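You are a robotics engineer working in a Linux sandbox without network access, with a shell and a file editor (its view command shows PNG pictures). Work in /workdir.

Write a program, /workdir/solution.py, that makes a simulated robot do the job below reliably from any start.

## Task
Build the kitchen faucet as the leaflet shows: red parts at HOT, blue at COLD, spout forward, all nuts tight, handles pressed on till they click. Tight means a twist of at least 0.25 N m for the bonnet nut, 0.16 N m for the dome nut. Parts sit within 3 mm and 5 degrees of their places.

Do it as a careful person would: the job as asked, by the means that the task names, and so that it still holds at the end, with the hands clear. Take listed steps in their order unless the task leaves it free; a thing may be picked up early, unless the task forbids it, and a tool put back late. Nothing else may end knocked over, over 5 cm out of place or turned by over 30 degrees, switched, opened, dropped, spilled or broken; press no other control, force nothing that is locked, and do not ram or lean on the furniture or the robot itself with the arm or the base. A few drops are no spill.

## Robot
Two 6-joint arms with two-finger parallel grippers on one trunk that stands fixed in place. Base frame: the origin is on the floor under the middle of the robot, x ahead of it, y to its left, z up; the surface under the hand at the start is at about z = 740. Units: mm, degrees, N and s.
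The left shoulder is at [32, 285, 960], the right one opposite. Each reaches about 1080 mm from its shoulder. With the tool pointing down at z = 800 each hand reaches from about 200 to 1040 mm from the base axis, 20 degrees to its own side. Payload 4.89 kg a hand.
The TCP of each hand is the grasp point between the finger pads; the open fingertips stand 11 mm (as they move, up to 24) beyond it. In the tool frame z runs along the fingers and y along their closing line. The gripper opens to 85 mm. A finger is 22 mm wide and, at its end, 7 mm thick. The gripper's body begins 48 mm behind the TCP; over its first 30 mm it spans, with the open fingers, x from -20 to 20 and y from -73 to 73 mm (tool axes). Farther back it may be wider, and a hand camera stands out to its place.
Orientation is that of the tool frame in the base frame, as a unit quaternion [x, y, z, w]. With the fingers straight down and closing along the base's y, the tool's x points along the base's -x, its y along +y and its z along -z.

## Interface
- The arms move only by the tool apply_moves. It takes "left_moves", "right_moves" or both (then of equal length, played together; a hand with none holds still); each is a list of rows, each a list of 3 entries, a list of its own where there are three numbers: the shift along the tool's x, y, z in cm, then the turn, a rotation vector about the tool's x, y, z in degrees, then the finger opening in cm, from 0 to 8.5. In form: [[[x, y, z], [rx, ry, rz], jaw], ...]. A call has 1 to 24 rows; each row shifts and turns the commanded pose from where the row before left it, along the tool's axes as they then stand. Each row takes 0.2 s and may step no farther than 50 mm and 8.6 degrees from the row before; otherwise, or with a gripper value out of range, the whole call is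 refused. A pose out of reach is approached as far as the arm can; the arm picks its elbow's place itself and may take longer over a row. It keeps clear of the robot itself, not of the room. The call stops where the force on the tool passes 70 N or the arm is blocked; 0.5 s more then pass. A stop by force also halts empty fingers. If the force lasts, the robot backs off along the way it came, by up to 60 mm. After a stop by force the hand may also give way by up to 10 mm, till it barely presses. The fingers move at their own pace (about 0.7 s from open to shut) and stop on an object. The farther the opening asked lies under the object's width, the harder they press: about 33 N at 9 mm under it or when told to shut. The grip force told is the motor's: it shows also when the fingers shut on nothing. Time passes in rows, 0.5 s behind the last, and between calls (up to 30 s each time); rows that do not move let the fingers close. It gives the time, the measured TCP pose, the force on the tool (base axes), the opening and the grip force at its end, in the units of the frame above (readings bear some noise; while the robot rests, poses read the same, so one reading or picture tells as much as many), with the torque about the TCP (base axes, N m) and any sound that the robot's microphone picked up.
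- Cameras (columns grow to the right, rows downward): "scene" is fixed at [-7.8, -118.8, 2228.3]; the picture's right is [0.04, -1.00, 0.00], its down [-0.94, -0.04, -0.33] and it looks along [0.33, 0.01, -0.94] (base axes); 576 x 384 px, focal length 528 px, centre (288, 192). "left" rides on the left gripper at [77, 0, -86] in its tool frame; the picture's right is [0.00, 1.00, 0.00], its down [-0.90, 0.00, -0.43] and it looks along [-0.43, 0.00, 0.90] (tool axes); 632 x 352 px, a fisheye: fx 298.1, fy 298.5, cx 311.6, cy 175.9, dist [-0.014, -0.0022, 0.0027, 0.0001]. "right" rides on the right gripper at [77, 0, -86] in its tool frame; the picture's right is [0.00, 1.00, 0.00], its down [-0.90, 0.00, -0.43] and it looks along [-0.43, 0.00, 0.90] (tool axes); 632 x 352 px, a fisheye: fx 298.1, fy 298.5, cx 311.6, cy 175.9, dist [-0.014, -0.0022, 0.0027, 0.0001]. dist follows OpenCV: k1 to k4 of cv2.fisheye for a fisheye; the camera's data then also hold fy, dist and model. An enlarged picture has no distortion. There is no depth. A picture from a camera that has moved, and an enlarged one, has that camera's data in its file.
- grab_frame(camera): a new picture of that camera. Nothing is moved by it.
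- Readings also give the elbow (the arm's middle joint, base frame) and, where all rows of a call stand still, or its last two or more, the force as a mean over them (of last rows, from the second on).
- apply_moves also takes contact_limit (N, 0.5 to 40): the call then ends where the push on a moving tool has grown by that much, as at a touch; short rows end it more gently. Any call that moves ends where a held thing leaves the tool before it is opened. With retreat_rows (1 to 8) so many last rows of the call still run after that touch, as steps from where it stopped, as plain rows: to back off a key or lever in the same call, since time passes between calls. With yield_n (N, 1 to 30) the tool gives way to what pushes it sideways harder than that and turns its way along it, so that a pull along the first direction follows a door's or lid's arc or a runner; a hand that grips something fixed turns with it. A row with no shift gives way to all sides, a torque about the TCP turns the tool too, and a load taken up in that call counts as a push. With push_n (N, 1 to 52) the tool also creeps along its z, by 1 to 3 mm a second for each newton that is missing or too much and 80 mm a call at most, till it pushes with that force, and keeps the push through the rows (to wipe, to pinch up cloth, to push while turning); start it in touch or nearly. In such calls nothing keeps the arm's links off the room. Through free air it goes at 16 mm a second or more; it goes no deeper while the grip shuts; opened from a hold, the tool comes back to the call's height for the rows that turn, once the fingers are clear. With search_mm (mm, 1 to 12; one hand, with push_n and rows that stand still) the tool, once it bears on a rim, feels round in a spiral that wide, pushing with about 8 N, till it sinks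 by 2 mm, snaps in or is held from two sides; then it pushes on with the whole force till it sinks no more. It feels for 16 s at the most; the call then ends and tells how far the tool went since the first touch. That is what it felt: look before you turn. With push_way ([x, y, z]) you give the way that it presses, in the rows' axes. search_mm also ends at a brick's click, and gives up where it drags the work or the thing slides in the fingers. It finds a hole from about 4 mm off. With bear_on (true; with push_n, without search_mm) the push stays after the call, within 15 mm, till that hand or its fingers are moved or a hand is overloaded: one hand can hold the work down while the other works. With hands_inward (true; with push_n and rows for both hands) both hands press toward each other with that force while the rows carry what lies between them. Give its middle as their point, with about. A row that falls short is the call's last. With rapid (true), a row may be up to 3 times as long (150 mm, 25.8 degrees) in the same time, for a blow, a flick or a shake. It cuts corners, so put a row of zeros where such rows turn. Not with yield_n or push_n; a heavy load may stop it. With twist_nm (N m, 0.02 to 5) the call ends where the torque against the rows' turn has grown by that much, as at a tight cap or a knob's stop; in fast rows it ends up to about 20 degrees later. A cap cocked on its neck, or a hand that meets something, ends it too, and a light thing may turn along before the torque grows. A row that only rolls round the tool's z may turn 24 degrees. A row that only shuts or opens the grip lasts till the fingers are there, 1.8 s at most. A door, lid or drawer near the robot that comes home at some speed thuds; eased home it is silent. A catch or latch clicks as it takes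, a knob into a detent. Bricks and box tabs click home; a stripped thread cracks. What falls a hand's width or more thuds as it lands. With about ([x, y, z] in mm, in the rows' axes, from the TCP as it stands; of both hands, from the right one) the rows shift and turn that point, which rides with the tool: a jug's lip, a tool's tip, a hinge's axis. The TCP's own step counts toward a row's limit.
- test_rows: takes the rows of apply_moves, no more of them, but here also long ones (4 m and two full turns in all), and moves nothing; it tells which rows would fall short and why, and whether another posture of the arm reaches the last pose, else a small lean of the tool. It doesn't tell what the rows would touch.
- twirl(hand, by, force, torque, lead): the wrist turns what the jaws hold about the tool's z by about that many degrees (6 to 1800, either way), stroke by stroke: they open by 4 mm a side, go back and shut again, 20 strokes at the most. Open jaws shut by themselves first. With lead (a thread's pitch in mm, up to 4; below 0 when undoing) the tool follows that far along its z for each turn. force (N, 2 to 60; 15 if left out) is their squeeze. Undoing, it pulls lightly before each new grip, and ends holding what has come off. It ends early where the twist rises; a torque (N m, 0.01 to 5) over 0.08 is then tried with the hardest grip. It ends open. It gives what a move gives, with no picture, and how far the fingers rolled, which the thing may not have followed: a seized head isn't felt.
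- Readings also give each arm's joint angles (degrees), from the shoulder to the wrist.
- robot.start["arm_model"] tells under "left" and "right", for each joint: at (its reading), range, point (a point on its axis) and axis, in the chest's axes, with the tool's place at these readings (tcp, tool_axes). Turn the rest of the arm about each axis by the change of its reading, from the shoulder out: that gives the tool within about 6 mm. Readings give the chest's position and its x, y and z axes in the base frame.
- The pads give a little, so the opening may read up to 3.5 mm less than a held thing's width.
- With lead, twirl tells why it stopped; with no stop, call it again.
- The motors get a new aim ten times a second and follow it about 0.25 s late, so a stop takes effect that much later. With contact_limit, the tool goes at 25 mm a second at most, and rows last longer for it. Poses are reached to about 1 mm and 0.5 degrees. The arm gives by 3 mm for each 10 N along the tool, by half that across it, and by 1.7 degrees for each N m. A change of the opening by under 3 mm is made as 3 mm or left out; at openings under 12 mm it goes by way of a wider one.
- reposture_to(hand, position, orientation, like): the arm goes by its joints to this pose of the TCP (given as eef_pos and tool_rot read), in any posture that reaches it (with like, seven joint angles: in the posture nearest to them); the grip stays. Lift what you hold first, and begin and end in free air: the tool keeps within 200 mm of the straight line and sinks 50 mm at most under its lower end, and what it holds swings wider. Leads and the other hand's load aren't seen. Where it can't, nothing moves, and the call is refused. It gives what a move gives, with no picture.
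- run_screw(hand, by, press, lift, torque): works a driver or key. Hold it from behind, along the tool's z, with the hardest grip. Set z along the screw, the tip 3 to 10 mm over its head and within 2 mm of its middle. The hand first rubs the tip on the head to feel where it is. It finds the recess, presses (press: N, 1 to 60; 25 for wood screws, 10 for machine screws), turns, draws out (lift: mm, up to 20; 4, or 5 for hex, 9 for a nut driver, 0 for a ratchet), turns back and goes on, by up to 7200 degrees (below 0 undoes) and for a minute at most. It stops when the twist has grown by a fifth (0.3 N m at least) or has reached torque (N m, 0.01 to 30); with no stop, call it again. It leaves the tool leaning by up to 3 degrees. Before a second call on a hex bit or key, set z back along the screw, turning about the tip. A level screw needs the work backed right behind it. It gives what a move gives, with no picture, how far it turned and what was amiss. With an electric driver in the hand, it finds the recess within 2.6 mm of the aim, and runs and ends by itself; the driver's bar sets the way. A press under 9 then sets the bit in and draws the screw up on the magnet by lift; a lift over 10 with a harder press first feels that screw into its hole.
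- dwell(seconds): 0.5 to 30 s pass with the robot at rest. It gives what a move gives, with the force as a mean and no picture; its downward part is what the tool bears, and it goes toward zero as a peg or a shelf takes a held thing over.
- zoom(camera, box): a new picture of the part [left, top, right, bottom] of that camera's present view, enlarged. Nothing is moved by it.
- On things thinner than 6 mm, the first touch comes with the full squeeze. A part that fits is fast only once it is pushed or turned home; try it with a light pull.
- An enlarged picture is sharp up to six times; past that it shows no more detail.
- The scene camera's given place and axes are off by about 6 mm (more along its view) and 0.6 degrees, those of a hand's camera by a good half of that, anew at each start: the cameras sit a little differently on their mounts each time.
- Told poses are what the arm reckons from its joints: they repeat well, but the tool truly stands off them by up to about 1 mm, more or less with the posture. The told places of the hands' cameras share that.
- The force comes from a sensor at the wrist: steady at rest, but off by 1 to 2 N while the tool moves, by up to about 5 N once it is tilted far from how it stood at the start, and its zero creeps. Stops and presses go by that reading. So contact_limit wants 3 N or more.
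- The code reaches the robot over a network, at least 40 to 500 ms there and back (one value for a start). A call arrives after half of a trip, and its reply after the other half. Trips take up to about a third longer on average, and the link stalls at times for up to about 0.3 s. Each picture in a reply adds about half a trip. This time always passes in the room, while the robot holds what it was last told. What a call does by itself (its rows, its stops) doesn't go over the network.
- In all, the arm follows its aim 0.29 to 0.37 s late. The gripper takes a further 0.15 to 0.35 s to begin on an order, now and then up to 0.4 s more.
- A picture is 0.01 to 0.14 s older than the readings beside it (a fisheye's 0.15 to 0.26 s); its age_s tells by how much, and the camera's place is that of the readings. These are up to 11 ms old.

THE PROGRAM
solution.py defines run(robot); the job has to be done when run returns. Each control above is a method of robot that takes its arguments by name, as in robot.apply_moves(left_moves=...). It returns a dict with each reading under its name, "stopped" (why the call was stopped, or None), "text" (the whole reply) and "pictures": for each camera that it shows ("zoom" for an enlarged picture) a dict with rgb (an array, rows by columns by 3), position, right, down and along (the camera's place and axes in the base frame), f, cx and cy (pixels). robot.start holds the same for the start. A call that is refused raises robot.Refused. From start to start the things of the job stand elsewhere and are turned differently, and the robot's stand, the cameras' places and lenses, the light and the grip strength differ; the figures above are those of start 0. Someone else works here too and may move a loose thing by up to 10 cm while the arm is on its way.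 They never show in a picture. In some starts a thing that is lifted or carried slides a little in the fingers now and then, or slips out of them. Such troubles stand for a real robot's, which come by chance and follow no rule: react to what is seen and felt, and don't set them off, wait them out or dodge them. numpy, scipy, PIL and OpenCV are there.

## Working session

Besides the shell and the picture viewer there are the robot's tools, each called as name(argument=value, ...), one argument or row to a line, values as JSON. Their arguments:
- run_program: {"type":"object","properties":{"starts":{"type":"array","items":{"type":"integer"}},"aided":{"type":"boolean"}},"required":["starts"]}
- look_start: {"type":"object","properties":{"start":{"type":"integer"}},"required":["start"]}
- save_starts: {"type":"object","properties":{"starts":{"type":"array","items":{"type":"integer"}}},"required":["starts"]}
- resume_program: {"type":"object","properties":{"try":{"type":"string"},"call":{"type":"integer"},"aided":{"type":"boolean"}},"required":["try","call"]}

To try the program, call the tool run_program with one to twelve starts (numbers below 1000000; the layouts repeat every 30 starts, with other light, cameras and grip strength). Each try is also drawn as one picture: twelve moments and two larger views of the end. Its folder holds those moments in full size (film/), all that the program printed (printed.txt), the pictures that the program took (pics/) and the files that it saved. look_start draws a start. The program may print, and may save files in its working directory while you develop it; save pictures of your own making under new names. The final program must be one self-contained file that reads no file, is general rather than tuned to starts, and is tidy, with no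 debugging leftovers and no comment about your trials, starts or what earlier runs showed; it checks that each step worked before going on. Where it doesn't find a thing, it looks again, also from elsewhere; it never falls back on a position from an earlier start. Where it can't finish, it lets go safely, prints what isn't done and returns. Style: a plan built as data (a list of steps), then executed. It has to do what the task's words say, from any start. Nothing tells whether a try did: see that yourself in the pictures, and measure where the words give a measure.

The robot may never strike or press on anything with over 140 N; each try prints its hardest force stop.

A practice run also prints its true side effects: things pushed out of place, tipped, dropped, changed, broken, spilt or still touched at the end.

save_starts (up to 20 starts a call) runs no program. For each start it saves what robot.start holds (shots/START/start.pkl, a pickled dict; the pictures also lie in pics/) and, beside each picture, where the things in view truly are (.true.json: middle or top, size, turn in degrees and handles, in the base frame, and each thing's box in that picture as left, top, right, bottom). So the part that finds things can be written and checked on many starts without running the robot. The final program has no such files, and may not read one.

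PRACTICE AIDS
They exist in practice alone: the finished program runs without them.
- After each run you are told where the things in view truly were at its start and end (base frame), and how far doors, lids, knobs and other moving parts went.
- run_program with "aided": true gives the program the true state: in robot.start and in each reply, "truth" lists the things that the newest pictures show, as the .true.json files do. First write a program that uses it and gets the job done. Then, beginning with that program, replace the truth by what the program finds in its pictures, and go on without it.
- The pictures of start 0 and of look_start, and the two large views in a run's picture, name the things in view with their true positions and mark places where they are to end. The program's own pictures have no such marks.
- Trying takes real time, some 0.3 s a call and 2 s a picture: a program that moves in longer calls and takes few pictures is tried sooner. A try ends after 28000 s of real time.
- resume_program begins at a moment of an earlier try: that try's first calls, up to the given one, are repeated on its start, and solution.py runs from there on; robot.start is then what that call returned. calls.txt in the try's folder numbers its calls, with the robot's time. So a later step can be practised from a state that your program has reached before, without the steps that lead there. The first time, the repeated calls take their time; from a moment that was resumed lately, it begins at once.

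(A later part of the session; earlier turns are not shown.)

```bash
cd /workdir; cat dev/src/50_job.py dev/src/60_plan.py
```

```text
# ---------------------------------------------------------------- the job

STATIONS = np.array([(380, 430), (580, 430), (780, 430), (780, 140), (580, 140), (380, 140)], float)
NUDGES = 0.7 * np.array([(0, 0, 0), (0, 0, 0), (1, 0, 0), (-1, 0, 0), (0, 1, 0), (0, -1, 0),
                         (1.4, 1.4, 0), (-1.4, -1.4, 0), (1.4, -1.4, 0), (-1.4, 1.4, 0)])


class Job:
    """The actions that the plan's steps name; each raises Setback unless it has seen that it worked."""

    def __init__(self, robot):
        self.robot = robot
        self.hands = [Hand(robot, "left"), Hand(robot, "right")]
        self.room = Room()
        self.pilot = Pilot(self.room, self.hands)
        self.surveys, self.overview, self.hints = 0, [], []
        self.able, self.barred = self.hands, set()
        self.retrying = False

    # ---- looking

    def survey(self):
        """Looks over the whole table from above, each time from somewhat elsewhere."""
        shift = 35.0 * np.sin(self.surveys * np.array([2.4, 4.0]))
        self.surveys += 1
        self.overview = []
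        for hand in self.hands:
            for station in (STATIONS + shift) * [1, hand.side]:
                if self.pilot.approach([Option(0, hand, Pose(at(station, PARKING[2]), tool()), (85.0,))]):
                    self.overview.append((hand, hand.look(at(station - [20, 0], TABLE), 330)))
        self.read_overview()

    def read_overview(self):
        for hand, view in self.overview:
            view.mount_at(hand.mount)
        chart = Chart([view for _, view in self.overview])
        self.room.read_furniture(chart)
        self.room.read_parts(chart)

    def calibrate(self, index):
        """Finds how a hand's camera sits on its mount, from the letters on the body seen from many sides."""
        hand, body = self.hands[index], self.room.furniture["body"]
        places = {word: body.apply(place) for word, place in LETTERS.items()}
        near, far = sorted(places, key=lambda word: gap(places[word], hand.base))
        middle, aside = (places[near] + places[far]) / 2, [0, 45 * hand.side, 0]
        sightings = []
        for place, z, yaw, words in ((middle + aside, 1000, -90, places), (middle - aside, 1000, 90, places),
                                     (places[far], 870, 90, [far]), (places[far], 850, 0, [far]),
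                                     (places[near], 880, -90, [near]), (places[near], 850, 0, [near]),
                                     (places[near], 880, 90, [near])):
            inward = unit(at(hand.base - place, 0))
            if self.pilot.approach([Option(shift / 10, hand, Pose(at(place + shift * inward, z), tool(yaw * hand.side)),
                                           (85.0,)) for shift in (0, 25, 50)]):
                for word in words:
                    view = hand.look(places[word], 48)
                    pixels = letters(view, word, places[word], heading(body.axes[:, 0]))
                    if pixels is not None:
                        sightings.append((view, word, pixels))
        hand.mount = solve_mount(sightings)

    def look(self, hand, point, radius):
        view = hand.look(point, radius)
        view.screens = self.room.fixtures_near(point)
        return view

    def close_views(self, point, radius):
        """Two pictures that show a radius round a point, taken well apart."""
        height = max(165.0, 2.6 * radius, FLIGHT_LEVEL - CAMERA_PLACE[2] - point[2])
        views = []
        while len(views) < 2:
            options = []
            for hand, spin, way, lift in itertools.product(self.hands, range(-180, 180, 30), (1, -1), (0, 40, 90)):
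                axes = tool(yaw_of(hand.axes) + spin)
                eye = point + axes @ np.array([0.25, 0.25 * way, -1.0]) * (height + lift)
                if all(gap(eye, view.place) > 0.4 * height for view in views):
                    options.append(Option(lift / 30, hand, Pose(eye - axes @ CAMERA_PLACE, axes), (85.0,)))
            views.append(self.look(self.reach(options, "a place to look from").hand, point, radius))
        return views

    def inspect(self, part, guess, reach, *props):
        """A loose part's pose within reach of a guess, maybe resting on props, and the pictures that show it."""
        shape, props = part.shape, list(props)
        views = self.close_views(guess.apply(shape.middle), shape.size + reach + 8)
        pose = fit_pose(part, guess, views)
        if part is not SWING_SPOUT:
            pose.match *= self.room.bears(shape, pose, props)
            if pose.match < 0.85:
                others = search_poses(part, guess.apply(shape.middle), views, self.room.footing(props), reach)
                pose = best_of([pose] + [other for other in others
                                         if other.match > pose.match + 0.04 and self.room.bears(shape, other, props)])
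        return pose, views

    def candidates(self, part, near):
        """Things that may be a loose part of a kind, the likeliest first; in between it is looked for anew."""
        def known(kinds):
            return sorted((thing for thing in self.room.loose + self.hints if thing.part in kinds), key=lambda thing: (
                thing.part is not part, thing in self.hints, self.room.clear_of("body", thing.middle, 0),
                gap(thing.middle, near)))

        yield from known([part])[:1]
        self.survey()
        yield from known([part, None])
        for seat in self.room.seats if part is not SWING_SPOUT else ():
            pose, _ = self.inspect(part, self.room.on_seat(seat, DECK), 72.0)
            if pose.match > 0.4:
                yield Thing(part, pose)
        self.survey()
        yield from known([part, None, *TURNED_PARTS])

    def locate(self, part, near):
        """A loose part of a kind, seen closely."""
        for thing in self.candidates(part, near):
            searches = [[12.0]] if part is SWING_SPOUT else [[12.0], [45.0]]
            if thing.part not in (None, part):
                searches.append([30.0, thing])
            with contextlib.suppress(Setback):
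                for search in searches:
                    pose, views = self.inspect(part, thing.pose, *search)
                    if pose.sure and not self.room.is_fixture(Thing(part, pose)):
                        return self.note(Thing(part, pose), None if thing in search else thing), views
        raise Setback(f"no {part.name} is found")

    def note(self, thing, instead=None):
        """Enters a thing that was seen closely, in the place of what was thought to be there."""
        def stays(other):
            same = 12 if other.part not in (None, thing.part) else thing.shape.radius + 6
            return other is not instead and gap(other.middle, thing.pose.apply(thing.shape.skeleton)).min() > same

        self.hints = [hint for hint in self.hints if stays(hint)]
        self.room.loose = [other for other in self.room.loose if stays(other)] + [thing]
        return thing

    def sits(self, fitting, level):
        """Whether a part sits on its seat at a level; one that is seen there in another way is noted as loose."""
        part, core, goal = fitting.part, fitting.part.shape.core, self.room.on_seat(fitting.seat, level)
        views = self.close_views(goal.apply(core.middle), core.size + 20)
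        if part is SEAT_WASHER:
            if holds_washer(fit_fixture(self.room.peak_of(fitting.seat), views), views):
                return True
        else:
            for freedom in (SHIFT, FREE):
                pose = judged(part, seek(core, goal, views, 5, 2, freedom), views)
                if pose.sure and np.all(np.abs(pose.place - goal.place) < [4.5, 4.5, 2.4]) and pose.tilt < 6:
                    return True
        if fitting not in self.room.mounted:
            thing = Thing(part, self.inspect(part, goal, 30.0)[0])
            if thing.pose.match > (0.75 if part in (SLIP_RING, DOME_NUT) else 0.55) and not self.room.is_fixture(thing):
                self.note(thing)
        return False

    def watch(self, hand):
        """Looks at how the load sits in the fingers, and gives its pose."""
        part, shape, guess = hand.load, hand.load.shape, hand.load_pose
        views = [self.look(hand, guess.apply(shape.core.middle), shape.radius + 20)]
        if part is SWING_SPOUT:
            pose = seek(shape.core, guess, views, 6, 6, FREE, (2, 1.2, 0.8, 0.5, 0.35))
            spins = itertools.product((0, -4, 4, -9, 9), (0, -4, 4, -9, 9), [0])
            other = best_of(refine(shape.core, guess, views, FREE) for guess in rocked(pose, UP * shape.height, spins))
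            pose = other if other.match > pose.match + 0.03 else pose
        else:
            pose = refine(shape, guess, views)
            if pose.match < 0.6 or gap(pose.place, guess.place) > 0.8:
                rise, freedom = (0, LEVEL) if part is SEAT_WASHER else (6, FREE)
                slid = seek(shape, guess, views, 6, rise, freedom, (2, 1.2, 0.8, 0.5, 0.35))
                pose = slid if slid.match > pose.match + 0.08 else pose
        if pose.match < 0.42:
            raise Setback(f"the {part.name} has slid in the fingers")
        hand.held = hand.pose.relative(pose)
        return pose

    # ---- handling

    def reach(self, options, what, aside=None):
        option = self.pilot.approach(options, aside)
        if not option:
            raise Setback(f"no hand gets to {what}")
        return option

    def straddle(self, thing, views, options):
        """Brings a hand's fingers down on a thing after a last look; gives the option that was taken."""
        part, shape = thing.part, thing.shape
        option = self.reach(options, f"the {part.name}", thing)
        hand, grip = option.hand, thing.pose.relative(option.pose)
        self.pilot.tried.append(option)
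        middle = thing.pose.apply(shape.core.middle)
        view = self.look(hand, middle, min(shape.size + 15, 75))
        grazing = part is SWING_SPOUT and angle_between(view.place - middle, UP) > 65
        last = thing.pose if grazing else seek(shape, thing.pose, [view], 3 + 3 * shape.blur)
        if last.match < 0.45 - 0.1 * shape.blur or gap(last.place, thing.pose.place) > 2.5 + 3 * shape.blur:
            raise Setback(f"the {part.name} is no longer where it was seen")
        thing.pose = refine(shape, thing.pose, views + [view], SHIFT if thing.pose.tilt < 1 else FREE)
        goal = thing.pose.carrying(grip).place
        for _ in range(3):
            hand.feel(goal - hand.aim.place, 6.0)
            if np.linalg.norm(goal - hand.place) < 1:
                break
        if np.linalg.norm(goal - hand.place) > 2:
            raise Setback(f"the fingers are stopped short of the {part.name}")
        return option

    def grasp(self, part, seat, near):
        """Takes up a loose part, if it can be done in the grip and by a hand that suit its seat."""
        thing, views = self.locate(part, near)
        self.able = [hand for hand in self.hands if (hand, part, seat) not in self.barred and any(
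            hand.strain(option.pose.place, option.pose.axes) < 20
            for option in self.seatings(hand, part, straight_grip(part), self.room.on_seat(seat, DECK + 20)))]
        self.able = self.able or self.hands
        options = []
        for cost, grip, width in grips(part):
            if thing.pose.axes[2] @ grip.axis < -0.63:
                pose, straight = thing.pose.carrying(grip), is_straight(part, grip)
                options += [Option(cost + (14 - spare) / 4 + (0 if straight and hand in self.able else 8), hand, pose,
                                   (width + spare, width), 40 * pose.axis) for hand in self.hands for spare in (14, 7)]
        option = self.straddle(thing, views, options)
        hand, width = option.hand, option.openings[-1]
        hand.set_jaw(0.0 if part is SWING_SPOUT else width - (4.0 if part is SEAT_WASHER else 5.5))
        if not (hand.gripping and -3.5 < hand.opening - width < 2):
            hand.set_jaw(width + 7)
            raise Setback(f"the fingers do not hold the {part.name}")
        self.room.loose.remove(thing)
        view = self.look(hand, thing.pose.apply(part.shape.core.middle), part.shape.radius + 20)
        hand.load, hand.span = part, width
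        hand.held = hand.pose.relative(seek(part.shape.core, thing.pose, [view], 2.5))
        return hand

    @staticmethod
    def seatings(hand, part, grip, goal, rise=0.0):
        """The options for a hand to bring a part that it holds in a grip to a goal on a seat."""
        spins = range(-24, 25, 6) if part is SWING_SPOUT else range(0, 360, 15)
        return [Option(abs(spin) / 4 if part is SWING_SPOUT else 0, hand,
                       Pose(goal.place, turn(UP * spin) @ goal.axes).carrying(grip), (part.width + 9,), -UP * rise)
                for spin in spins]

    def let_go(self, hand):
        hand.load = None
        hand.set_jaw(hand.span + 9)
        hand.shift(-RETREAT * hand.pose.axis)

    def set_down(self, hand):
        """Stands the load on a free spot, as upright as the grip allows, for a hand that can mount it."""
        part, shape, grip = hand.load, hand.load.shape, hand.held.inverse
        spots, clearance = self.room.free_spots(hand.place)
        options = []
        for (cost, stance), yaw in itertools.product(stances(part, hand.held), range(0, 360, 20)):
            axes = turn(UP * yaw) @ stance
            resting = lying(shape, axes @ hand.held.axes, np.zeros(3))
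            room = clearance.under(spots[:, None] + resting.apply(shape.skeleton)).min(1) - shape.radius
            again = resting.carrying(straight_grip(part)) if part is SWING_SPOUT else Pose(30 * UP, DOWNWARD)
            costs = (cost + 6 * ramp(room, 70, 30) + 99 * (room < 25) + gap(spots, hand.place) / 300
                     + np.min([other.strain(spots + again.place, again.axes) for other in self.able], 0))
            whole = costs + hand.strain(spots + resting.apply(grip.place) - RETREAT * axes[:, 2], axes)
            options += [Option(costs[k], hand, Pose(spots[k] + resting.apply(grip.place), axes),
                               (hand.span + 9,), -25 * UP) for k in np.argsort(whole)[:20] if costs[k] < 60]
        option = self.reach(options, f"a free spot for the {part.name}")
        hand.feel(option.runup - UP * (1 + 2 * shape.blur))
        pose = hand.load_pose
        if angle_between(pose.axis, UP) < 40 and part is not SWING_SPOUT:
            pose = Pose(at(pose.apply(shape.middle), TABLE))
        self.note(Thing(part, pose))
        self.let_go(hand)

    def bring(self, fitting, entry):
        """Gives a hand that holds a part upright over its seat; it is set down and gripped anew if need be."""
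        part, goal = fitting.part, self.room.on_seat(fitting.seat, fitting.release + 3)
        for _ in range(4):
            hand = self.grasp(part, fitting.seat, goal.apply([120, 0, 0]))
            if hand in self.able and is_straight(part, hand.held.inverse):
                if self.pilot.approach(self.seatings(hand, part, hand.held.inverse, goal, entry + 25 - goal.place[2])):
                    return hand
                self.barred.add((hand, part, fitting.seat))
            self.set_down(hand)
        raise Setback(f"the {part.name} is not gripped straight")

    def sight_seat(self, hand, fitting):
        """Looks past the load at its seat, and notes just where that is."""
        peak = self.room.peak_of(fitting.seat)
        shifts = [[0, 58, 0], [0, -58, 0]] + [[-37, 0, 0]] * (fitting.part is not SWING_SPOUT)
        self.reach([Option(abs(shift[1]) / 10, hand, Pose(hand.pose.apply(shift), hand.axes), (fitting.part.width,))
                    for shift in shifts], "a view of the seat")
        view = self.look(hand, at(peak.middle, peak.top - 8), 34)
        view.screens.append(Thing(hand.load, hand.load_pose))
        pose = fit_fixture(peak, [view])
        if not pose.sure:
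            raise Setback(f"the {fitting.seat} seat is not seen where it was")
        self.room.seats[fitting.seat] = pose.place

    def align(self, hand, place):
        """Holds the load upright with its foot at a place."""
        for count in range(4):
            pose = self.watch(hand) if count else hand.load_pose
            goal = Pose(place, swing(pose.axis, UP) @ pose.axes).carrying(hand.held.inverse)
            hand.follow([Pose(at(goal.place, max(goal.place[2], hand.place[2] - 12)), goal.axes), goal], 12.0)
            if count and gap(pose.place, place) < 1.0 and pose.tilt < 2:
                return

    def lower(self, hand, level):
        """Lets the load down till its foot is at a level or is stuck; tells whether it got there."""
        while True:
            before = hand.load_pose.place[2]
            hand.feel(UP * (level - before))
            now = self.watch(hand).place[2]
            if now < level + 2.5 or now > before - 1.5:
                return now < level + 2.5

    # ---- the steps

    def mount(self, fitting):
        """Puts a part onto its seat."""
        part = fitting.part
        level = fitting.home if part in (SEAT_WASHER, SLIP_RING) else fitting.release
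        if not (self.retrying and self.sits(fitting, level)):
            entry = self.room.peak_of(fitting.seat).top
            hand = self.bring(fitting, entry)
            self.sight_seat(hand, fitting)
            for nudge in NUDGES:
                self.align(hand, at(self.room.seats[fitting.seat], entry + 3) + nudge)
                if self.lower(hand, fitting.release):
                    break
                entry = min(entry, hand.load_pose.place[2])
                hand.shift(3 * UP)
            else:
                raise Setback(f"the {part.name} does not go onto its seat")
            self.note(Thing(part, hand.load_pose))
            self.let_go(hand)
            if not self.sits(fitting, level):
                raise Setback(f"the {part.name} does not sit right")
        self.room.mounted.append(fitting)
        self.room.loose = [thing for thing in self.room.loose if thing.part is not part
                           or self.room.missing(part) and gap(thing.middle, self.room.seats[fitting.seat]) > 20]

    def work_on(self, fitting, grip, opening):
        """Brings a hand into a grip on a mounted part, turned in any way about its axis."""
        part = fitting.part
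        guess = self.room.on_seat(fitting.seat, (fitting.release + fitting.home) / 2)
        views = self.close_views(guess.apply(part.shape.middle), part.shape.size + 20)
        thing = Thing(part, fit_pose(part, guess, views))
        if not thing.pose.sure:
            raise Setback(f"the {part.name} is not seen on its seat")
        thing.pose = Pose(thing.pose.place, match=thing.pose.match)
        return self.straddle(thing, views, [
            Option(0, hand, Pose(thing.pose.place, turn(UP * spin)).carrying(grip), (opening,), -30 * UP)
            for hand in self.hands for spin in range(0, 360, 15)]).hand

    def tighten(self, fitting, torque):
        """Runs a nut down till the twist has risen to a torque."""
        part = fitting.part
        hand = self.work_on(fitting, straight_grip(part), part.width + 12)
        for _ in range(3):
            reply = hand.read(self.robot.twirl(hand=hand.name, by=1800, force=20, torque=torque, lead=1.5))
            if tight := "torque asked" in (reply["stopped"] or ""):
                break
        hand.jaw = hand.opening
        hand.shift(RETREAT * UP)
        if not (tight and self.sits(fitting, fitting.home)):
            raise Setback(f"the {part.name} is not tight")

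    def press(self, fitting):
        """Presses a handle down with shut fingers till it clicks."""
        clicks = sum(hand.clicks for hand in self.hands)
        hand = self.work_on(fitting, gripping_at(UP * (HANDLE.height + 1), tool(), 0.0), 0.0)
        hand.feel(-6 * UP)
        for force in (22, 32, 42, 52):
            hand.play(hand.still(6), push_n=force)
            if clicked := sum(each.clicks for each in self.hands) > clicks:
                break
        hand.shift(RETREAT * UP)
        if not ((clicked or self.retrying) and self.sits(fitting, fitting.home)):
            raise Setback(f"the {fitting.part.name} has not clicked")

    def clear_way(self, spout):
        """Moves the parts aside that the spout would cover."""
        for _ in range(4):
            line = self.room.on_seat(spout.seat, spout.home).apply(SPOUT.skeleton)
            covered = [thing for thing in self.room.loose
                       if thing.part in (SLIP_RING, DOME_NUT) and gap(thing.middle, line).min() < 60]
            if not covered:
                return
            self.set_down(self.grasp(covered[0].part, spout.seat, covered[0].middle))

    def aim(self, spout):
        """Swings the spout forward by closing the fingers on it."""
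        for tolerance in (1.0, 1.0, 1.2, 1.4, 1.6, 1.8, 2.0, 2.5):
            goal = self.room.on_seat(spout.seat, spout.home)
            pose = fit_swing(goal, self.close_views(goal.apply(SPOUT.middle), SPOUT.size + 20))
            if pose.match < 0.33:
                raise Setback("the spout is not seen on its post")
            error = heading(goal.local(pose.apply(tube_point(140))))
            if abs(error) < tolerance:
                return
            step = np.clip(error, -12, 12)
            goal.axes = turn(UP * (error - step)) @ goal.axes
            opening = float(round(32 + 4 * abs(step)))
            options = [Option(0, hand, goal.carrying(gripping_at(tube_point(100), tool(spin), 17.0, depth=16.0)),
                              (opening,), -50 * UP) for hand in self.hands for spin in (0, 180)]
            option = self.reach(options, "the spout")
            if option.hand.feel(option.runup, 6.0):
                raise Setback("the fingers are stopped short of the spout")
            option.hand.set_jaw(16.0)
            option.hand.set_jaw(30.0)
            option.hand.shift(55 * UP)
        raise Setback("the spout does not stay forward")

    def free_hands(self):
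        """Puts down what the hands hold, or notes where they lost it, and parks them."""
        for hand in self.hands:
            for _ in range(2):
                with contextlib.suppress(Setback):
                    hand.set_jaw(hand.jaw)
                    if hand.load:
                        self.set_down(hand)
            if hand.load:
                self.hints.append(Thing(hand.load, self.room.standing_at(hand.load_pose.place)))
                if hand.gripping:
                    hand.feel(UP * (TABLE - hand.load_pose.place[2]))
                self.let_go(hand)
            elif hand.place[2] < FLIGHT_LEVEL and hand.reaches([], ways_out(hand.aim)[1:3]):
                hand.shift(-RETREAT * hand.pose.axis)
        for hand in sorted(self.hands, key=lambda hand: hand.place[2]):
            self.pilot.park(hand)


# ---------------------------------------------------------------- the plan

BONNET_TORQUE, DOME_TORQUE = 0.38, 0.26
ATTEMPTS = 9
TROUBLES = (Setback, ValueError, cv2.error)  # the last two come from a fit that finds nothing in its pictures

VALVES = ("HOT", "COLD")
WASHERS = [Fitting(SEAT_WASHER, seat, 812.9, 794.0) for seat in VALVES]
CARTRIDGES = [Fitting(part, seat, 800.0, 800.0) for part, seat in zip((HOT_CARTRIDGE, COLD_CARTRIDGE), VALVES)]
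BONNETS = [Fitting(BONNET_NUT, seat, 810.0, 804.7) for seat in VALVES]
COVERS = [Fitting(VALVE_COVER, seat, 790.0, 790.0) for seat in VALVES]
HANDLES = [Fitting(part, seat, 833.4, 832.0) for part, seat in zip((HOT_HANDLE, COLD_HANDLE), VALVES)]
LOWER_RING = Fitting(SLIP_RING, "POST", 791.0, 790.0)
SPOUT_ON_POST = Fitting(SWING_SPOUT, "POST", 794.0, 794.0)
UPPER_RING = Fitting(SLIP_RING, "POST", 825.5, 824.4)
DOME_ON_POST = Fitting(DOME_NUT, "POST", 833.3, 828.5)


def named(fitting):
    return f"the {fitting.part.name} at {fitting.seat}"


def mounting(fitting):
    return f"mount {named(fitting)}", Job.mount, fitting


PLAN = [
    ("look over the table", Job.survey),
    ("calibrate the left camera", Job.calibrate, 0),
    ("calibrate the right camera", Job.calibrate, 1),
    ("chart the table", Job.read_overview),
    *map(mounting, WASHERS + CARTRIDGES),
    *[step for nut in BONNETS for step in (mounting(nut), (f"tighten {named(nut)}", Job.tighten, nut, BONNET_TORQUE))],
    *map(mounting, COVERS),
    *[step for handle in HANDLES for step in (mounting(handle), (f"press {named(handle)}", Job.press, handle))],
    mounting(LOWER_RING),
    ("clear the way for the spout", Job.clear_way, SPOUT_ON_POST),
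    *map(mounting, (SPOUT_ON_POST, UPPER_RING, DOME_ON_POST)),
    (f"tighten {named(DOME_ON_POST)}", Job.tighten, DOME_ON_POST, DOME_TORQUE),
    ("aim the spout forward", Job.aim, SPOUT_ON_POST),
    ("try that the dome nut has stayed tight", Job.tighten, DOME_ON_POST, DOME_TORQUE),
    ("see that the spout has stayed forward", Job.aim, SPOUT_ON_POST),
]


def carry_out(job, title, action, *arguments):
    """Tries a step; after a setback it frees the hands, looks over the table and tries again."""
    for count in range(ATTEMPTS):
        job.retrying = count > 0
        try:
            if job.retrying:
                job.free_hands()
                job.survey()
            action(job, *arguments)
            return True
        except (*TROUBLES, job.robot.Refused) as trouble:
            print(f"{title}: {trouble}")
    return False


def run(robot):
    job = Job(robot)
    left_over = list(itertools.dropwhile(lambda step: carry_out(job, *step), PLAN))
    with contextlib.suppress(*TROUBLES, robot.Refused):
        job.free_hands()
    print("Not done: " + "; ".join(step[0] for step in left_over) if left_over else "The faucet is built.")
```

```bash
cd /workdir; cat dev/src/45_grips.py dev/src/40_motion.py
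```

```text
# ---------------------------------------------------------------- ways to grip and to lie

SHORTFALLS = {0: 0, 5: 1, 10: 2, 15: 3, 20: 5, 30: 8, 90: 15, 100: 18, 180: 30}
SPOUT_ROLLS = {0: 0, 5: 1, 10: 2, 15: 4, 20: 6, 25: 8, 30: 11, 90: 18, 115: 21, 140: 23, 180: 30}


def tube_point(x):
    return np.array([x, 0.0, np.interp(x, SPOUT.tube[:3, 0], SPOUT.tube[:3, 2])])


def gripping_at(point, axes, width, across=0.0, depth=0.0):
    """The tool pose that has a point between the pads, a depth behind the fingertips."""
    return Pose(point - axes @ [across, 0.0, tip_length(width) - depth], axes)


def straight_grip(part):
    """The tool's pose in a part's axes in which it is mounted."""
    if part is SWING_SPOUT:
        return gripping_at(tube_point(60), tool(), part.width, depth=8.0)
    return gripping_at(UP * part.bite, tool(), part.width)


@functools.cache
def spout_stance(roll):
    """The vertical in the spout's axes when it rests on both its ends, rolled by an angle."""
    ups = turn(np.outer(np.arange(-20, 20, 0.25), [0, 1, 0])) @ turn([-roll, 0, 0]) @ UP
    return ups[((SPOUT.surface(3.0) - SPOUT.middle) @ ups.T).min(0).argmax()]


def stances(part, held):
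    """Tool axes in which a load may be set down, each with a cost that grows as the load falls short of upright."""
    axes = DOWNWARD @ held.axes
    if part is SWING_SPOUT:
        swings = [(cost, swing(axes @ spout_stance(np.copysign(roll, axes[2, 1])), UP))
                  for roll, cost in SPOUT_ROLLS.items()]
    else:
        axis = axes[:, 2] * (-1 if part.reversible and axes[2, 2] < 0 else 1)
        swings = [(cost, swing(axis, UP, short)) for short, cost in SHORTFALLS.items()]
    for cost, rotation in swings:
        slant = angle_between(rotation[:, 2], UP)
        if slant < 61:
            yield cost + 4 * ramp(slant, 50, 60), rotation @ DOWNWARD


def spout_grips():
    """Grips on the spout's tube in which the hand's camera sees the hub; those are best that can stand it up."""
    width = SWING_SPOUT.width
    for x, roll, spin, lean, depth in itertools.product((32, 60, 70, 85, 100, 115), [*range(-170, 181, 10), -65, 65],
                                                        (0, 180), (0, -15, 15, -30, 30), (8, 5, 3)):
        axes = turn(unit(tube_point(x + 1) - tube_point(x)) * roll) @ tool(spin, lean)
        grip = gripping_at(tube_point(x), axes, width, depth=depth)
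        sights = grip.local(SPOUT.core.middle) + [[0, 0, 0], [0, 0, 40]] - CAMERA_PLACE
        if angle_between(sights, CAMERA_AXES[:, 2]).max() < 27:
            gripper = grip.apply(gripper_points(width + 1.0, width + 9.0))
            if not SPOUT.core.contains(gripper).any():
                standing = next((cost for cost, axes in stances(SWING_SPOUT, grip.inverse)
                                 if lying(SPOUT, axes @ grip.axes.T, np.zeros(3)).apply(gripper)[:, 2].min() > 1), 24)
                yield standing + abs(x - 60) / 12 + abs(roll) / 8 + abs(lean) / 10 + (8 - depth) / 3, grip, width


def wall_grips(part):
    """Grips on a turned part's walls that are clear of the rest of it; the straighter and fuller ones are best."""
    depth = np.mean(part.walls[0][1:]) - part.bite
    for (width, low, high), lean, across, higher in itertools.product(
            part.walls, range(-170, 181, 10), (0, -4, 4, -8, 8), (0, 0.7, 1.5, 3, 5, 8)):
        wall = np.linspace(low, high, 25)[:, None] * UP
        grip = gripping_at(wall[12], tool(0, lean), width, across, depth - higher)
        x, _, z = grip.local(wall).T
        held = np.mean((np.abs(x) < 10) & (z < tip_length(width)))
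        if (held > min(3.4 / (high - low), 0.6)
                and not part.shape.contains(grip.apply(gripper_points(width + 1.0))).any()):
            shallow = higher / 4 + 3 * (1 - held) + 3 * (held * (high - low) < 3.2)
            yield abs(lean) / 8 + abs(across) / 8 + shallow + 12 * (width != part.width), grip, width


@functools.cache
def grips(part):
    """Ways to hold a part well: a cost, the tool's pose in the part's axes and the width between the fingers."""
    if part is SWING_SPOUT:
        return list(spout_grips())
    found = list(wall_grips(part))
    least = min(cost for cost, _, _ in found)
    return [(cost - least, Pose(np.zeros(3), turn(UP * spin)).carrying(grip), width)
            for cost, grip, width in found for spin in range(0, 360, 15)]


def is_straight(part, grip):
    """Whether a part that is gripped so can be mounted."""
    if part is SWING_SPOUT:
        return grip.axes[0, 0] < 0 and grip.place[0] < 78 and angle_between(grip.axis, -UP) < 17
    return angle_between(grip.axis, -UP) < 11


def lying(shape, axes, spot):
    """The pose in which a shape with these axes rests on a spot."""
    return Pose(spot - at(axes @ shape.middle, (shape.surface(3.0) @ axes[2]).min()), axes)


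def judged(part, pose, views):
    """A pose whose match is lessened where the part's paint is not borne out."""
    shares = []
    for paint, circles in part.paint.items():
        points, hits = circle_points(circles, 24), []
        placed = pose.apply(points)
        for view in views:
            shown = ~part.shape.core.hides(points, pose.local(view.place)) & shown_in(view, placed, part.shape)
            hits.extend(tints(sample(view.rgb, view.project(placed[None])))[paint][0, shown])
        if len(hits) > 8:
            shares.append(np.mean(hits))
    return Pose(pose.place, pose.axes, pose.match * float(ramp(min(shares, default=0.0), 0.3, 0.7)))


def rocked(pose, point, spins):
    """Poses that are turned from one about a point of its shape, by rotation vectors in its axes."""
    return [pose.carrying(Pose(point - axes @ point, axes)) for axes in turn(list(spins))]


def fit_pose(part, pose, views):
    """A part's pose in close views, from one that is roughly right."""
    shape = part.shape
    if part is SWING_SPOUT:
        return settled(fit_spout(pose, views))
    upright = judged(part, seek(shape, Pose(pose.place), views, 8, 4, SHIFT), views)
    free = judged(part, squared(shape, seek(shape, pose, views, 8, 4, FREE), views), views)
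    return free if free.match > upright.match + 0.03 else upright


def fit_spout(guess, views):
    """The spout's pose, sought by rolling a guess about its pipe or, failing that, about the line through its ends."""
    pipe, chord = unit(tube_point(140) - tube_point(50)), unit(SPOUT.tube[-3, :3] - SPOUT.core.middle)
    poses = []
    for rolls in ((pipe, (15, 30, 50, 80)), (chord, (30, 60, 80, 100, 130, 165))):
        pose = guess
        for axis, angles in (rolls, ([0, 1, 0], (6, 12)), (UP, (6, 12)), (pipe, (4, 8, 14))):
            guesses = rocked(pose, tube_point(90), np.outer([0, *angles, *np.negative(angles)], axis))
            pose = best_of(seek(SPOUT, each, views, 10, 10, FREE, (4, 3, 2, 1.2, 1.2)) for each in guesses)
        poses.append(pose)
        if pose.match > 0.8:
            break
    return best_of(poses)


def settled(pose):
    """The spout's pose, with each end that is near the table's level, or under it, just on the table."""
    points, far = pose.apply(SPOUT.surface(3.0)), SPOUT.surface(3.0)[:, 0] > SPOUT.middle[0]
    ends = [end[end[:, 2].argmin()] for end in (points[~far], points[far])]
    hub, outlet = (at(end, TABLE) if end[2] < TABLE + 4 else end for end in ends)
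    rotation = swing(ends[1] - ends[0], outlet - hub)
    return Pose(hub + rotation @ (pose.place - ends[0]), rotation @ pose.axes, pose.match)


def squared(shape, pose, views):
    """A turned part's pose, made upright if it nearly is."""
    return refine(shape, Pose(pose.place), views, SHIFT) if pose.tilt < 3 else pose


def search_poses(part, spot, views, ground, reach):
    """The likeliest poses of a turned part that lies or leans in any way within reach of a spot."""
    def fit(guess):
        pose = seek(shape, guess, views, 4, 6, FREE, (2, 1.5, 1.2, 0.8, 0.5, 0.35))
        if part.reversible and pose.tilt > 90:
            pose = pose.carrying(Pose(UP * shape.height, DOWNWARD, pose.match))
        return judged(part, squared(shape, pose, views), views)

    shape, spot = part.shape, at(spot, ground.under(level_grid(spot, 12, 12, 2.0, TABLE)).max())
    guesses = [judged(part, slides(shape, lying(shape, swing(UP, axis), spot), views, 1, reach, 0, ground)[0], views)
               for axis in directions(130) if axis[2] > -0.1 or not part.reversible]
    poses = [fit(guess) for guess in sorted(guesses, key=lambda guess: -guess.match)[:10]]
    for pose in rocked(best_of(poses), shape.middle, [(0, 0, 0), (180, 0, 0)]):
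        poses += map(fit, rocked(pose, shape.middle, itertools.product((0, -7, 7), (0, -7, 7), [0])))
    return poses


def fit_fixture(fixture, views):
    return best_of(seek(fixture.shape, fixture.pose, views, reach, windows=(0.8, 0.5, 0.35)) for reach in (2, 8))


def fit_swing(pose, views):
    """The pose of the spout on its post, however it is swung."""
    guess = best_of(slides(SPOUT, Pose(pose.place, turn(UP * yaw) @ pose.axes), views, 1, 1.6)[0]
                    for yaw in np.arange(-66, 67, 0.75))
    return refine(SPOUT, guess, views, FREE, (2, 1.2, 0.8, 0.5))


def holds_washer(valve, views):
    """Whether a valve's bore is dark, and its rim bright all round."""
    circles = valve.apply(circle_points([(r, VALVE.height) for r in (4, 6, 8, 12.6)], 24).reshape(4, -1, 3))
    reds = [sample(view.rgb, view.project(circles))[..., 0] for view in views]
    return all(np.median(red[:3]) < 0.35 * np.percentile(red[3], 15) for red in reds)


# ---------------------------------------------------------------- moving about

PARKING = np.array([380.0, 520.0, 1080.0])
FLIGHT_LEVEL = TABLE + 120.0
CARRY_LEVEL = TABLE + 52.0
RETREAT = 45.0


@functools.cache
def gripper_points(*openings):
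    """Points all through the gripper at these openings, its camera and its flange, in the tool's axes."""
    boxes = [box for opening in openings for box in finger_boxes(opening)[:-1]]
    boxes += [finger_boxes(85.0)[-1], ([55, -28, -125], [100, 28, -72]), ([-42, -42, -200], [42, 42, -110])]
    points = []
    for low, high in boxes:
        step = 3.5 if high[2] > 0 else 12.0
        ticks = [np.linspace(a, b, int((b - a) / step) + 2) for a, b in zip(low, high)]
        points.append(np.stack(np.meshgrid(*ticks), -1).reshape(-1, 3))
    return np.vstack(points)


def arm_points(hand, pose, openings):
    """Points of the gripper and of the forearm's underside, with the tool at a pose."""
    wrist, back, plane = hand.wrist(pose.place, pose.axes)
    forearm = level_grid(wrist + plane @ [-70, 60 * hand.side, 0], 220, 110, 20.0,
                         wrist[2] - 58 - 100 * max(back[2], 0), heading(plane[:, 0]))
    return np.vstack([pose.apply(gripper_points(*openings)), forearm.reshape(-1, 3)])


def ways_out(pose):
    """A round from a pose along the ways by which the tool may leave it: back along the fingers, or up."""
    places = [pose.place, pose.apply(-RETREAT * UP)]
    places += [at(place, max(place[2], FLIGHT_LEVEL)) for place in places[::-1]] + places[:1]
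    return [Pose(place, pose.axes) for place in places]


@dataclass
class Option:
    """A pose for a tool, the fingers' openings there, and the last straight stretch that leads to it."""
    cost: float
    hand: Hand
    pose: Pose
    openings: tuple
    runup: np.ndarray = field(default_factory=lambda: np.zeros(3))

    @property
    def start(self):
        return Pose(self.pose.place - self.runup, self.pose.axes)

    @property
    def exits(self):
        return ways_out(self.pose) if self.runup.any() else [self.pose]

    def like(self, other, angle):
        return (np.linalg.norm(self.pose.place - other.pose.place) < 15
                and np.linalg.norm(turn_of(self.pose.axes.T @ other.pose.axes)) < angle)


def cheapest(options, *extras):
    """Options in the order of their whole cost; the extra costs are worked out only where they matter."""
    heap = sorted((option.cost, k, 0) for k, option in enumerate(options))
    while heap:
        cost, k, stage = heapq.heappop(heap)
        if stage == len(extras):
            yield options[k]
        elif (extra := extras[stage](options[k])) < 40:
            heapq.heappush(heap, (cost + extra, k, stage + 1))


class Pilot:
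    """Takes the hands about, clear of each other and of all that the room holds.

    tried: grips that were tried before; where a thing still lies there, other ones are preferred.
    """

    def __init__(self, room, hands):
        self.room, self.hands, self.tried = room, hands, []

    def approach(self, options, aside=None):
        """Goes to the start of the best option that is clear and within reach, and gives that option or None."""
        terrain = self.room.terrain(aside)
        layers = [(terrain.widened(margin), weight, clear) for margin, weight, clear in
                  ((1, 500.0, 1.0), (4, 7.0, -1.5), (9, 2.0, -1.5))]

        def effort(option):
            hand, goal = option.hand, option.pose
            spin = abs(hand.twist(goal.place, goal.axes) - hand.twist(hand.place, hand.axes))
            return (max(hand.strain(pose.place, pose.axes) for pose in [option.start] + option.exits[:2]) + spin / 150
                    + gap(goal.place, hand.place) / 500 + gap(goal.place, hand.base) / 500
                    + 4 * sum(option.like(other, 32) for other in self.tried))

        def risk(option):
            points = arm_points(option.hand, option.pose, option.openings)
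            points = np.vstack([points - share * option.runup for share in (0.0, 0.3, 1.0)])
            return sum(weight * ramp(np.max(layer.under(points) - points[:, 2]), clear, clear + 4)
                       for layer, weight, clear in layers)

        refused = {hand: [] for hand in self.hands}
        for option in cheapest(options, effort, risk):
            hand = option.hand
            if len(refused[hand]) >= 16 or any(option.like(other, 12) for other in refused[hand]):
                continue
            self.make_way(hand)
            route = self.route(hand, option.start, option.openings[0])
            if hand.reaches(route, option.exits):
                if not hand.load:
                    hand.jaw = option.openings[0]
                hand.follow(route)
                return option
            refused[hand].append(option)
        return None

    def make_way(self, hand):
        for other in self.hands:
            if other is not hand:
                self.park(other)

    def park(self, hand):
        goal = Pose(PARKING * [1, hand.side, 1], tool())
        if np.linalg.norm(hand.place - goal.place) > 10:
            hand.follow(self.route(hand, goal, hand.jaw))

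    def route(self, hand, goal, opening):
        """Poses that lead up, across at a safe height and down to a goal; round the leaflet if that is shorter."""
        terrain = self.room.terrain().widened(16)
        routes = [self.crossing(hand, [], goal, opening, terrain)]
        top = max(pose.place[2] for pose in routes[0])
        if "leaflet" in self.room.furniture and top > max(hand.place[2], goal.place[2], TABLE + 220) + 1:
            left, right, front = self.room.furniture["leaflet"].apply([[-110, 330, 0], [-110, -330, 0], [-250, 0, 0]])
            routes += [self.crossing(hand, vias, goal, opening, terrain)
                       for vias in ([left], [right], [front], [left, right], [right, left])]
        route = min(routes, key=lambda poses: np.abs(np.diff([pose.place for pose in poses], axis=0) * [1, 1, 3]).sum())
        rise = [Pose(place, hand.axes) for place in subdivided(np.array([hand.place, route[1].place]), 18.0)]
        sink = [Pose(place, goal.axes) for place in subdivided(np.array([route[-2].place, goal.place]), 18.0)]
        return (rise[1:] + rise[-1:] if len(rise) > 2 else []) + route[2:-1] + (sink if len(sink) > 2 else [goal])

    @staticmethod
    def crossing(hand, vias, goal, opening, terrain):
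        """The hand's pose, poses along a line through the vias that keep over the terrain, and the goal."""
        start = hand.pose
        line = np.array([start.place, *vias, goal.place])
        lengths = np.concatenate([[0], np.cumsum(gap(line[1:], line[:-1]) + 1e-3)])
        spin = abs(hand.twist(goal.place, goal.axes) - hand.twist(start.place, start.axes))
        shares = np.linspace(0, 1, int(max(lengths[-1] / 30, (spin + angle_between(start.axis, goal.axis)) / 7)) + 2)
        places = np.stack([np.interp(shares * lengths[-1], lengths, line[:, k]) for k in range(3)], -1)
        places[:, 2] = np.interp(shares, [0, 1], line[[0, -1], 2])
        least = np.minimum(np.interp(shares, [0, 1], gap(line[[0, -1]], hand.base)), 320)
        outward = (places - hand.base) * [1, 1, 0]
        places += unit(outward) * np.maximum(least - gap(places, hand.base), 0)[:, None]
        poses = [Pose(*pair) for pair in zip(places, hand.between(start, goal, places, shares))]
        levels = []
        for pose in poses:
            points = arm_points(hand, pose, (float(round(hand.opening)), opening))
            if hand.load:
                points = np.vstack([points, pose.carrying(hand.held).apply(hand.load.shape.surface(5.0))])
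            rise = np.max(np.maximum(terrain.under(points) + 14, CARRY_LEVEL) - points[:, 2])
            levels.append(max(pose.place[2] + rise, 0.0 if hand.load else FLIGHT_LEVEL))
        levels = np.maximum(places[:, 2], ndimage.grey_dilation(levels, structure=-12.0 * np.maximum(
            np.abs(np.arange(-12, 13)) - 1, 0), mode="nearest"))
        return [start] + [Pose(at(pose.place, level), pose.axes) for pose, level in zip(poses, levels)] + [goal]
```

```bash
cd /workdir; cat dev/src/10_hand.py dev/src/28_chart.py
```

```text
# ---------------------------------------------------------------- pictures

CAMERA_PLACE = np.array([76.7, 0.0, -86.1])
CAMERA_AXES = turn([0.0, -25.5, 0.0]) @ np.array([[0.0, -1.0, 0.0], [1.0, 0.0, 0.0], [0.0, 0.0, 1.0]])


def sample(image, pixels):
    pixels = pixels.astype(np.float32)
    return cv2.remap(image, pixels[..., 0], pixels[..., 1], cv2.INTER_LINEAR, borderMode=cv2.BORDER_REPLICATE)


class View:
    """An enlarged picture of a hand camera, with the hand's pose and opening.

    screens: things that are known to stand in the picture and hide what lies behind them.
    """

    def __init__(self, picture, opening, mount):
        self.rgb = np.asarray(picture["rgb"])
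        self.focal = picture["f"]
        self.middle = np.array([picture["cx"], picture["cy"]]) - 0.5
        u, _, v = np.linalg.svd(np.array([picture[key] for key in ("right", "down", "along")]).T)
        self.tool_axes = u @ v @ CAMERA_AXES.T
        self.tool_place = np.array(picture["position"]) - self.tool_axes @ CAMERA_PLACE
        self.opening, self.screens = opening, []
        self.mount_at(mount)

    def smoothed(self, sigma):
        """The picture's square root, which evens out light and shade, blurred by about sigma; and the grain left."""
        return self.blurred(round(2 * np.log2(max(sigma, 0.9))))

    @functools.lru_cache(12)
    def blurred(self, level):
        image = cv2.GaussianBlur(np.sqrt(self.rgb + np.float32(10)), (0, 0), 2 ** (level / 2))
        return image, float(np.median(np.linalg.norm(np.gradient(image[::5], axis=1), axis=-1)))

    def mount_at(self, mount):
        """Places the camera on the tool, given its shift and turn from the drawing."""
        self.place = self.tool_place + self.tool_axes @ (CAMERA_PLACE + mount[:3])
        self.axes = self.tool_axes @ turn(mount[3:]) @ CAMERA_AXES

    def project(self, points):
        local = (points - self.place) @ self.axes
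        return self.middle + self.focal * local[..., :2] / np.maximum(local[..., 2:], 1e-3)

    def on_level(self, pixels, z):
        """Where the rays through the pixels meet the height z."""
        flat = (np.asarray(pixels, float) - self.middle) / self.focal
        rays = np.concatenate([flat, np.ones_like(flat[..., :1])], -1) @ self.axes.T
        return self.place + rays * (z - self.place[2]) / rays[..., 2:]


# ---------------------------------------------------------------- hands

def tip_length(opening):
    """How far the fingertips stand beyond the TCP."""
    return float(np.interp(opening, [10, 20, 30, 40, 50, 60, 70, 85],
                           [24.6, 24.4, 23.8, 22.8, 21.2, 19.2, 16.5, 11.1]))


class Hand:
    """One arm with its gripper and camera.

    aim: the pose that it was last told, about which the joints' steps scatter the tool.
    held: the pose of its load in the tool's axes; span: the load's width between the fingers.
    """

    def __init__(self, robot, name):
        self.robot, self.name = robot, name
        self.side = 1.0 if name == "left" else -1.0
        self.lens = robot.start["pictures"][name]
        self.base = np.add(robot.start["chest position"], robot.start["arm_model"][name]["point"][0])
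        self.mount = np.zeros(6)
        self.jaw = 85.0
        self.load = self.held = self.span = None
        self.clicks = 0
        self.read(robot.start)

    def read(self, reply):
        self.place = np.array(reply[self.name + "_eef_pos"], float)
        self.axes = Rotation.from_quat(reply[self.name + "_tool_rot"]).as_matrix()
        self.opening, self.squeeze = reply[self.name + "_opening"], reply[self.name + "_grasp_force"]
        self.clicks += "snap" in reply["text"]
        self.aim = self.pose
        return reply

    def expect(self, aim, travel=0.0):
        """Takes a pose for the aim; the readings count the more against it, the longer the way was."""
        shift, spin = self.place - aim.place, turn_of(aim.axes.T @ self.axes)
        if np.linalg.norm(shift) < 2.5 and np.linalg.norm(spin) < 0.6:
            self.aim = Pose(aim.place + min(0.25 + travel / 150, 1.0) * shift, aim.axes @ turn(0.25 * spin))

    @property
    def pose(self):
        return Pose(self.place, self.axes)

    @property
    def load_pose(self):
        return self.pose.carrying(self.held)

    @property
    def gripping(self):
        return self.opening > self.jaw + 1.0 and self.squeeze > 2.0

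    def wrist(self, places, axes):
        """For tool poses: the wrist's first joint, the way to it from the last one, and the axes of the arm's plane."""
        lasts = places - 242.0 * axes[..., 2]
        aside = self.side * np.degrees(np.arcsin(np.minimum(134 / gap(lasts, self.base), 1)))
        planes = turn(np.multiply.outer(heading(lasts - self.base) + aside, UP))
        backs = unit(np.cross(planes[..., 1], axes[..., 2]))
        return lasts + 100.0 * backs, backs, planes

    def twist(self, places, axes):
        """How far the wrist's last joint stands from the middle of its range."""
        return heading(np.einsum("...i,...ij->...j", self.wrist(places, axes)[1], axes))

    def strain(self, places, axes):
        """A cost that rises toward the arm's limits and the other shoulder; above 20 it probably can't get there."""
        wrists, _, planes = self.wrist(places, axes)
        ahead, above = np.sum((wrists - self.base) * planes[..., 0], -1), wrists[..., 2] - self.base[2]
        spares = [(ahead - np.interp(above, [40, 140], [150, 70])) / 25, (806 - np.hypot(ahead, above)) / 50,
                  (169 - np.abs(self.twist(places, axes))) / 25,
                  (gap(places - 142.0 * axes[..., 2], [147, -317 * self.side]) - 135) / 60]
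        return sum(2 * ramp(spare, 1, 0) + 25 * (spare < 0) - 10 * np.minimum(spare, 0) for spare in spares)

    def between(self, start, end, places, shares):
        """Tool axes on the way between two poses, such that the wrist stays within its range."""
        def bearing(points):
            return heading(self.wrist(points, DOWNWARD)[2][..., 0])

        twists = np.array([self.twist(pose.place, pose.axes) for pose in (start, end)])
        twists += wrap([yaw_of(pose.axes) - bearing(pose.place) for pose in (start, end)] - twists)
        upright = [turn(-UP * yaw_of(pose.axes)) @ pose.axes for pose in (start, end)]
        tilt = turn_of(upright[0].T @ upright[1])
        yaws = bearing(places) + np.interp(shares, [0, 1], twists)
        return turn(yaws[:, None] * UP) @ upright[0] @ turn(shares[:, None] * tilt)

    def rows(self, stops, stride, swivel=8.0):
        """Rows that lead straight from each pose of stops to the next."""
        rows, last = [], self.aim
        for stop in stops:
            shift, spin = stop.place - last.place, turn_of(last.axes.T @ stop.axes)
            count = int(np.ceil(max(np.linalg.norm(shift) / stride, np.linalg.norm(spin) / swivel, 0.5)))
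            for k in range(count):
                axes = last.axes @ turn(spin * k / count)
                rows.append([(shift @ axes / count / 10).tolist(), (spin / count).tolist(), self.jaw / 10])
            last = stop
        return rows

    def reaches(self, route, stops):
        """Whether the arm can follow a route and then go through some further poses."""
        sparse = route[:-1:len(route) // 14 + 1] + route[-1:] + stops
        try:
            reply = self.robot.test_rows(**{self.name + "_moves": self.rows(sparse, 1000.0, 170.0)})
        except self.robot.Refused:
            return False
        return "fall short" not in reply["text"]

    def play(self, rows, **options):
        for first in range(0, len(rows), 24):
            reply = self.read(self.robot.apply_moves(**{self.name + "_moves": rows[first:first + 24]}, **options))
            if self.load and not self.gripping:
                raise Setback(f"the {self.load.name} slipped out of the {self.name} hand")
            if reply["stopped"]:
                break
        return reply

    def still(self, count):
        return [[[0, 0, 0], [0, 0, 0], self.jaw / 10]] * count

    def follow(self, stops, stride=45.0, leeway=6.0):
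        """Moves through free air and comes to rest at the last pose."""
        travel = np.linalg.norm(stops[-1].place - self.place)
        reply = self.play(self.rows(stops, stride) + self.still(2))
        if reply["stopped"]:
            raise Setback(f"the {self.name} hand was stopped: {reply['stopped']}")
        if np.linalg.norm(self.place - stops[-1].place) > leeway:
            raise Setback(f"the {self.name} hand fell short")
        self.expect(stops[-1], travel)

    def shift(self, vector):
        self.follow([Pose(self.aim.place + vector, self.aim.axes)], 15.0, leeway=25.0)

    def feel(self, vector, limit=4.0):
        """Moves slowly till a touch; tells whether there was one."""
        start, way = self.aim, unit(vector)
        touched = self.play(self.rows([Pose(start.place + vector, start.axes)], 3.0), contact_limit=limit)["stopped"]
        self.expect(Pose(start.place + (way * (way @ (self.place - start.place)) if touched else vector), start.axes))
        return bool(touched)

    def set_jaw(self, opening):
        aim, self.jaw = self.aim, float(np.clip(opening, 0.0, 85.0))
        self.play(self.still(1))
        self.expect(aim)

    def look(self, point, radius):
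        """An enlarged picture that shows about that radius round a point."""
        axes = self.axes @ turn(self.mount[3:]) @ CAMERA_AXES
        local = (point - self.place - self.axes @ (CAMERA_PLACE + self.mount[:3])) @ axes
        off_axis = np.arctan2(np.hypot(*local[:2]), local[2])
        middle = np.array([self.lens["cx"], self.lens["cy"]]) + self.lens["f"] * off_axis * unit(local[:2])
        half = max(self.lens["f"] * np.arctan(radius / np.linalg.norm(local)), 52.0)
        size = np.array(self.lens["rgb"].shape[1::-1])
        half = np.minimum(half, size / 2)
        middle = np.clip(middle, half, size - half)
        box = [int(round(edge)) for edge in (*(middle - half), *(middle + half))]
        return View(self.robot.zoom(camera=self.name, box=box)["pictures"]["zoom"], self.opening, self.mount)


# ---------------------------------------------------------------- the chart of the table

GREEN, GREY, WOOD, BRASS, RED, BLUE, BLACK, SEEN, WHITE = range(9)


def chroma(rgb):
    """Redness, blueness and lightness on a logarithmic scale."""
    red, green, blue = np.moveaxis(np.log(rgb + np.float32(6)), -1, 0)
    return np.stack([red - green, blue - green, green], -1)


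def tints(rgb):
    """For each paint, which pixels of a close view may show it."""
    red, blue, light = np.moveaxis(chroma(rgb), -1, 0)
    grey = (red < 0.4) & (np.abs(blue) < 0.35)
    return {BRASS: (blue < -0.3) & (red < 0.7), RED: red > 0.35, BLUE: blue > 0.22, GREY: grey,
            BLACK: grey & (light < 4.3), WHITE: grey & (light > 4.6) & (red > -0.17)}


def colour_classes(view):
    """How far each pixel belongs to each colour, in 255ths, judged against the green table round it."""
    seen = unhidden(view)
    values = chroma(cv2.GaussianBlur(view.rgb, (0, 0), 0.6))
    table = np.median(values[(values[..., 0] < -0.07) & (values[..., 2] > 3.8) & (seen > 0)], axis=0)
    values = values - table
    red, blue, light = np.moveaxis(values, -1, 0)
    for _ in range(2):
        bare = (seen * (red + blue < 0.08) * (np.abs(red - blue) < 0.25) * (light > -1.0)).astype(np.float32)
        nearby = cv2.stackBlur(np.dstack([bare[..., None] * values, bare]), (121, 121))
        red, blue, light = np.moveaxis(values - nearby[..., :3] / (nearby[..., 3:] + 0.02), -1, 0)
    plain = ramp(red - blue, 0.5, 0.36) * ramp(blue, 0.35, 0.25)
    classes = [
        ramp(red + blue, 0.11, 0.06) * plain,
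        ramp(red + blue, 0.06, 0.11) * plain * ramp(light, -1.0, -0.7),
        ramp(red - blue, 0.36, 0.5) * ramp(red, 0.9, 0.7) * ramp(blue, -0.7, -0.5),
        ramp(blue, -0.5, -0.8) * ramp(red, 1.1, 0.8),
        ramp(red, 0.65, 0.9),
        ramp(blue, 0.25, 0.45),
        ramp(red + blue, 0.02, 0.1) * plain * ramp(light, -0.55, -0.9),
        np.ones_like(light)]
    return np.stack([(255 * share).astype(np.uint8) * seen for share in classes], -1)


def unhidden(view):
    """A mask of the pixels that the gripper leaves free."""
    mask = np.ones(view.rgb.shape[:2], np.uint8)
    for low, high in finger_boxes(view.opening):
        corners = np.array(list(itertools.product(*zip(np.maximum(low - 3, [-99, -99, -70]), high + 3))))
        pixels = view.project(view.tool_place + corners @ view.tool_axes.T)
        cv2.fillConvexPoly(mask, cv2.convexHull(np.clip(pixels, -9000, 9000).astype(np.int32)), 0)
    return mask


def band(inner, outer):
    return lambda x, y: (np.hypot(x, y) >= inner) & (np.hypot(x, y) <= outer)


def patch(middle_x, middle_y, half_x, half_y):
    return lambda x, y: (np.abs(x - middle_x) <= half_x) & (np.abs(y - middle_y) <= half_y)


def frame(half_x, half_y, width):
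    outer, inner = patch(0, 0, half_x + width, half_y + width), patch(0, 0, half_x, half_y)
    return lambda x, y: outer(x, y) & ~inner(x, y)


class Chart:
    """The colours of several views, laid onto level planes and fused."""

    def __init__(self, views):
        self.views = views
        self.classes = [colour_classes(view) for view in views]

    def colours(self, points):
        """Colour classes at points (rows, columns, 3); views from straight above count most."""
        total = np.zeros(points.shape[:2] + (SEEN + 1,), np.float32)
        for view, classes in zip(self.views, self.classes):
            pixels = view.project(points).astype(np.float32)
            weight = np.exp(-np.linalg.norm((points - view.place)[..., :2], axis=-1) / 45).astype(np.float32)
            for first in (0, 4):
                total[..., first:first + 4] += weight[..., None] * cv2.remap(
                    classes[..., first:first + 4], pixels[..., 0], pixels[..., 1], cv2.INTER_LINEAR)
        return total / np.maximum(total[..., SEEN:], 2e-3)

    def search(self, pattern, z, yaws, extent, allowed):
        """The pose of a flat pattern at the height z, first roughly anywhere and then finely."""
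        middle, half, step, spin = at([600, 0], z), (500, 720), 6.0, 6.0
        for _ in range(2):
            grid = level_grid(middle, *half, step, z)
            colours = self.colours(grid)
            barred, best = ~allowed(grid), None
            for yaw in np.arange(yaws[0], yaws[1] + 0.1, spin):
                scores = correlate(colours, pattern, step, extent, yaw) - barred
                if best is None or scores.max() > best.match:
                    best = Pose(grid.reshape(-1, 3)[scores.argmax()], turn(UP * yaw), float(scores.max()))
            yaw = heading(best.axes[:, 0])
            middle, half, step, spin, yaws = best.place, (extent + 14,) * 2, 2.0, 1.0, (yaw - 5, yaw + 5)
        return best


def correlate(colours, pattern, step, extent, yaw=0.0):
    """Scores a pattern, a list of (region, {colour: weight}), at every point of a grid."""
    half = step * np.ceil(extent / step)
    x, y, _ = np.moveaxis(level_grid([0, 0], half, half, step, 0.0, -yaw), -1, 0)
    kernels = {}
    for region, weights in pattern:
        inside = region(x, y).astype(np.float32)
        for colour, weight in weights.items():
            kernels[colour] = kernels.get(colour, 0) + inside * (weight / max(float(inside.sum()), 1.0))
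    return sum(cv2.filter2D(colours[..., colour], -1, kernel, borderType=cv2.BORDER_CONSTANT)
               for colour, kernel in kernels.items())
```

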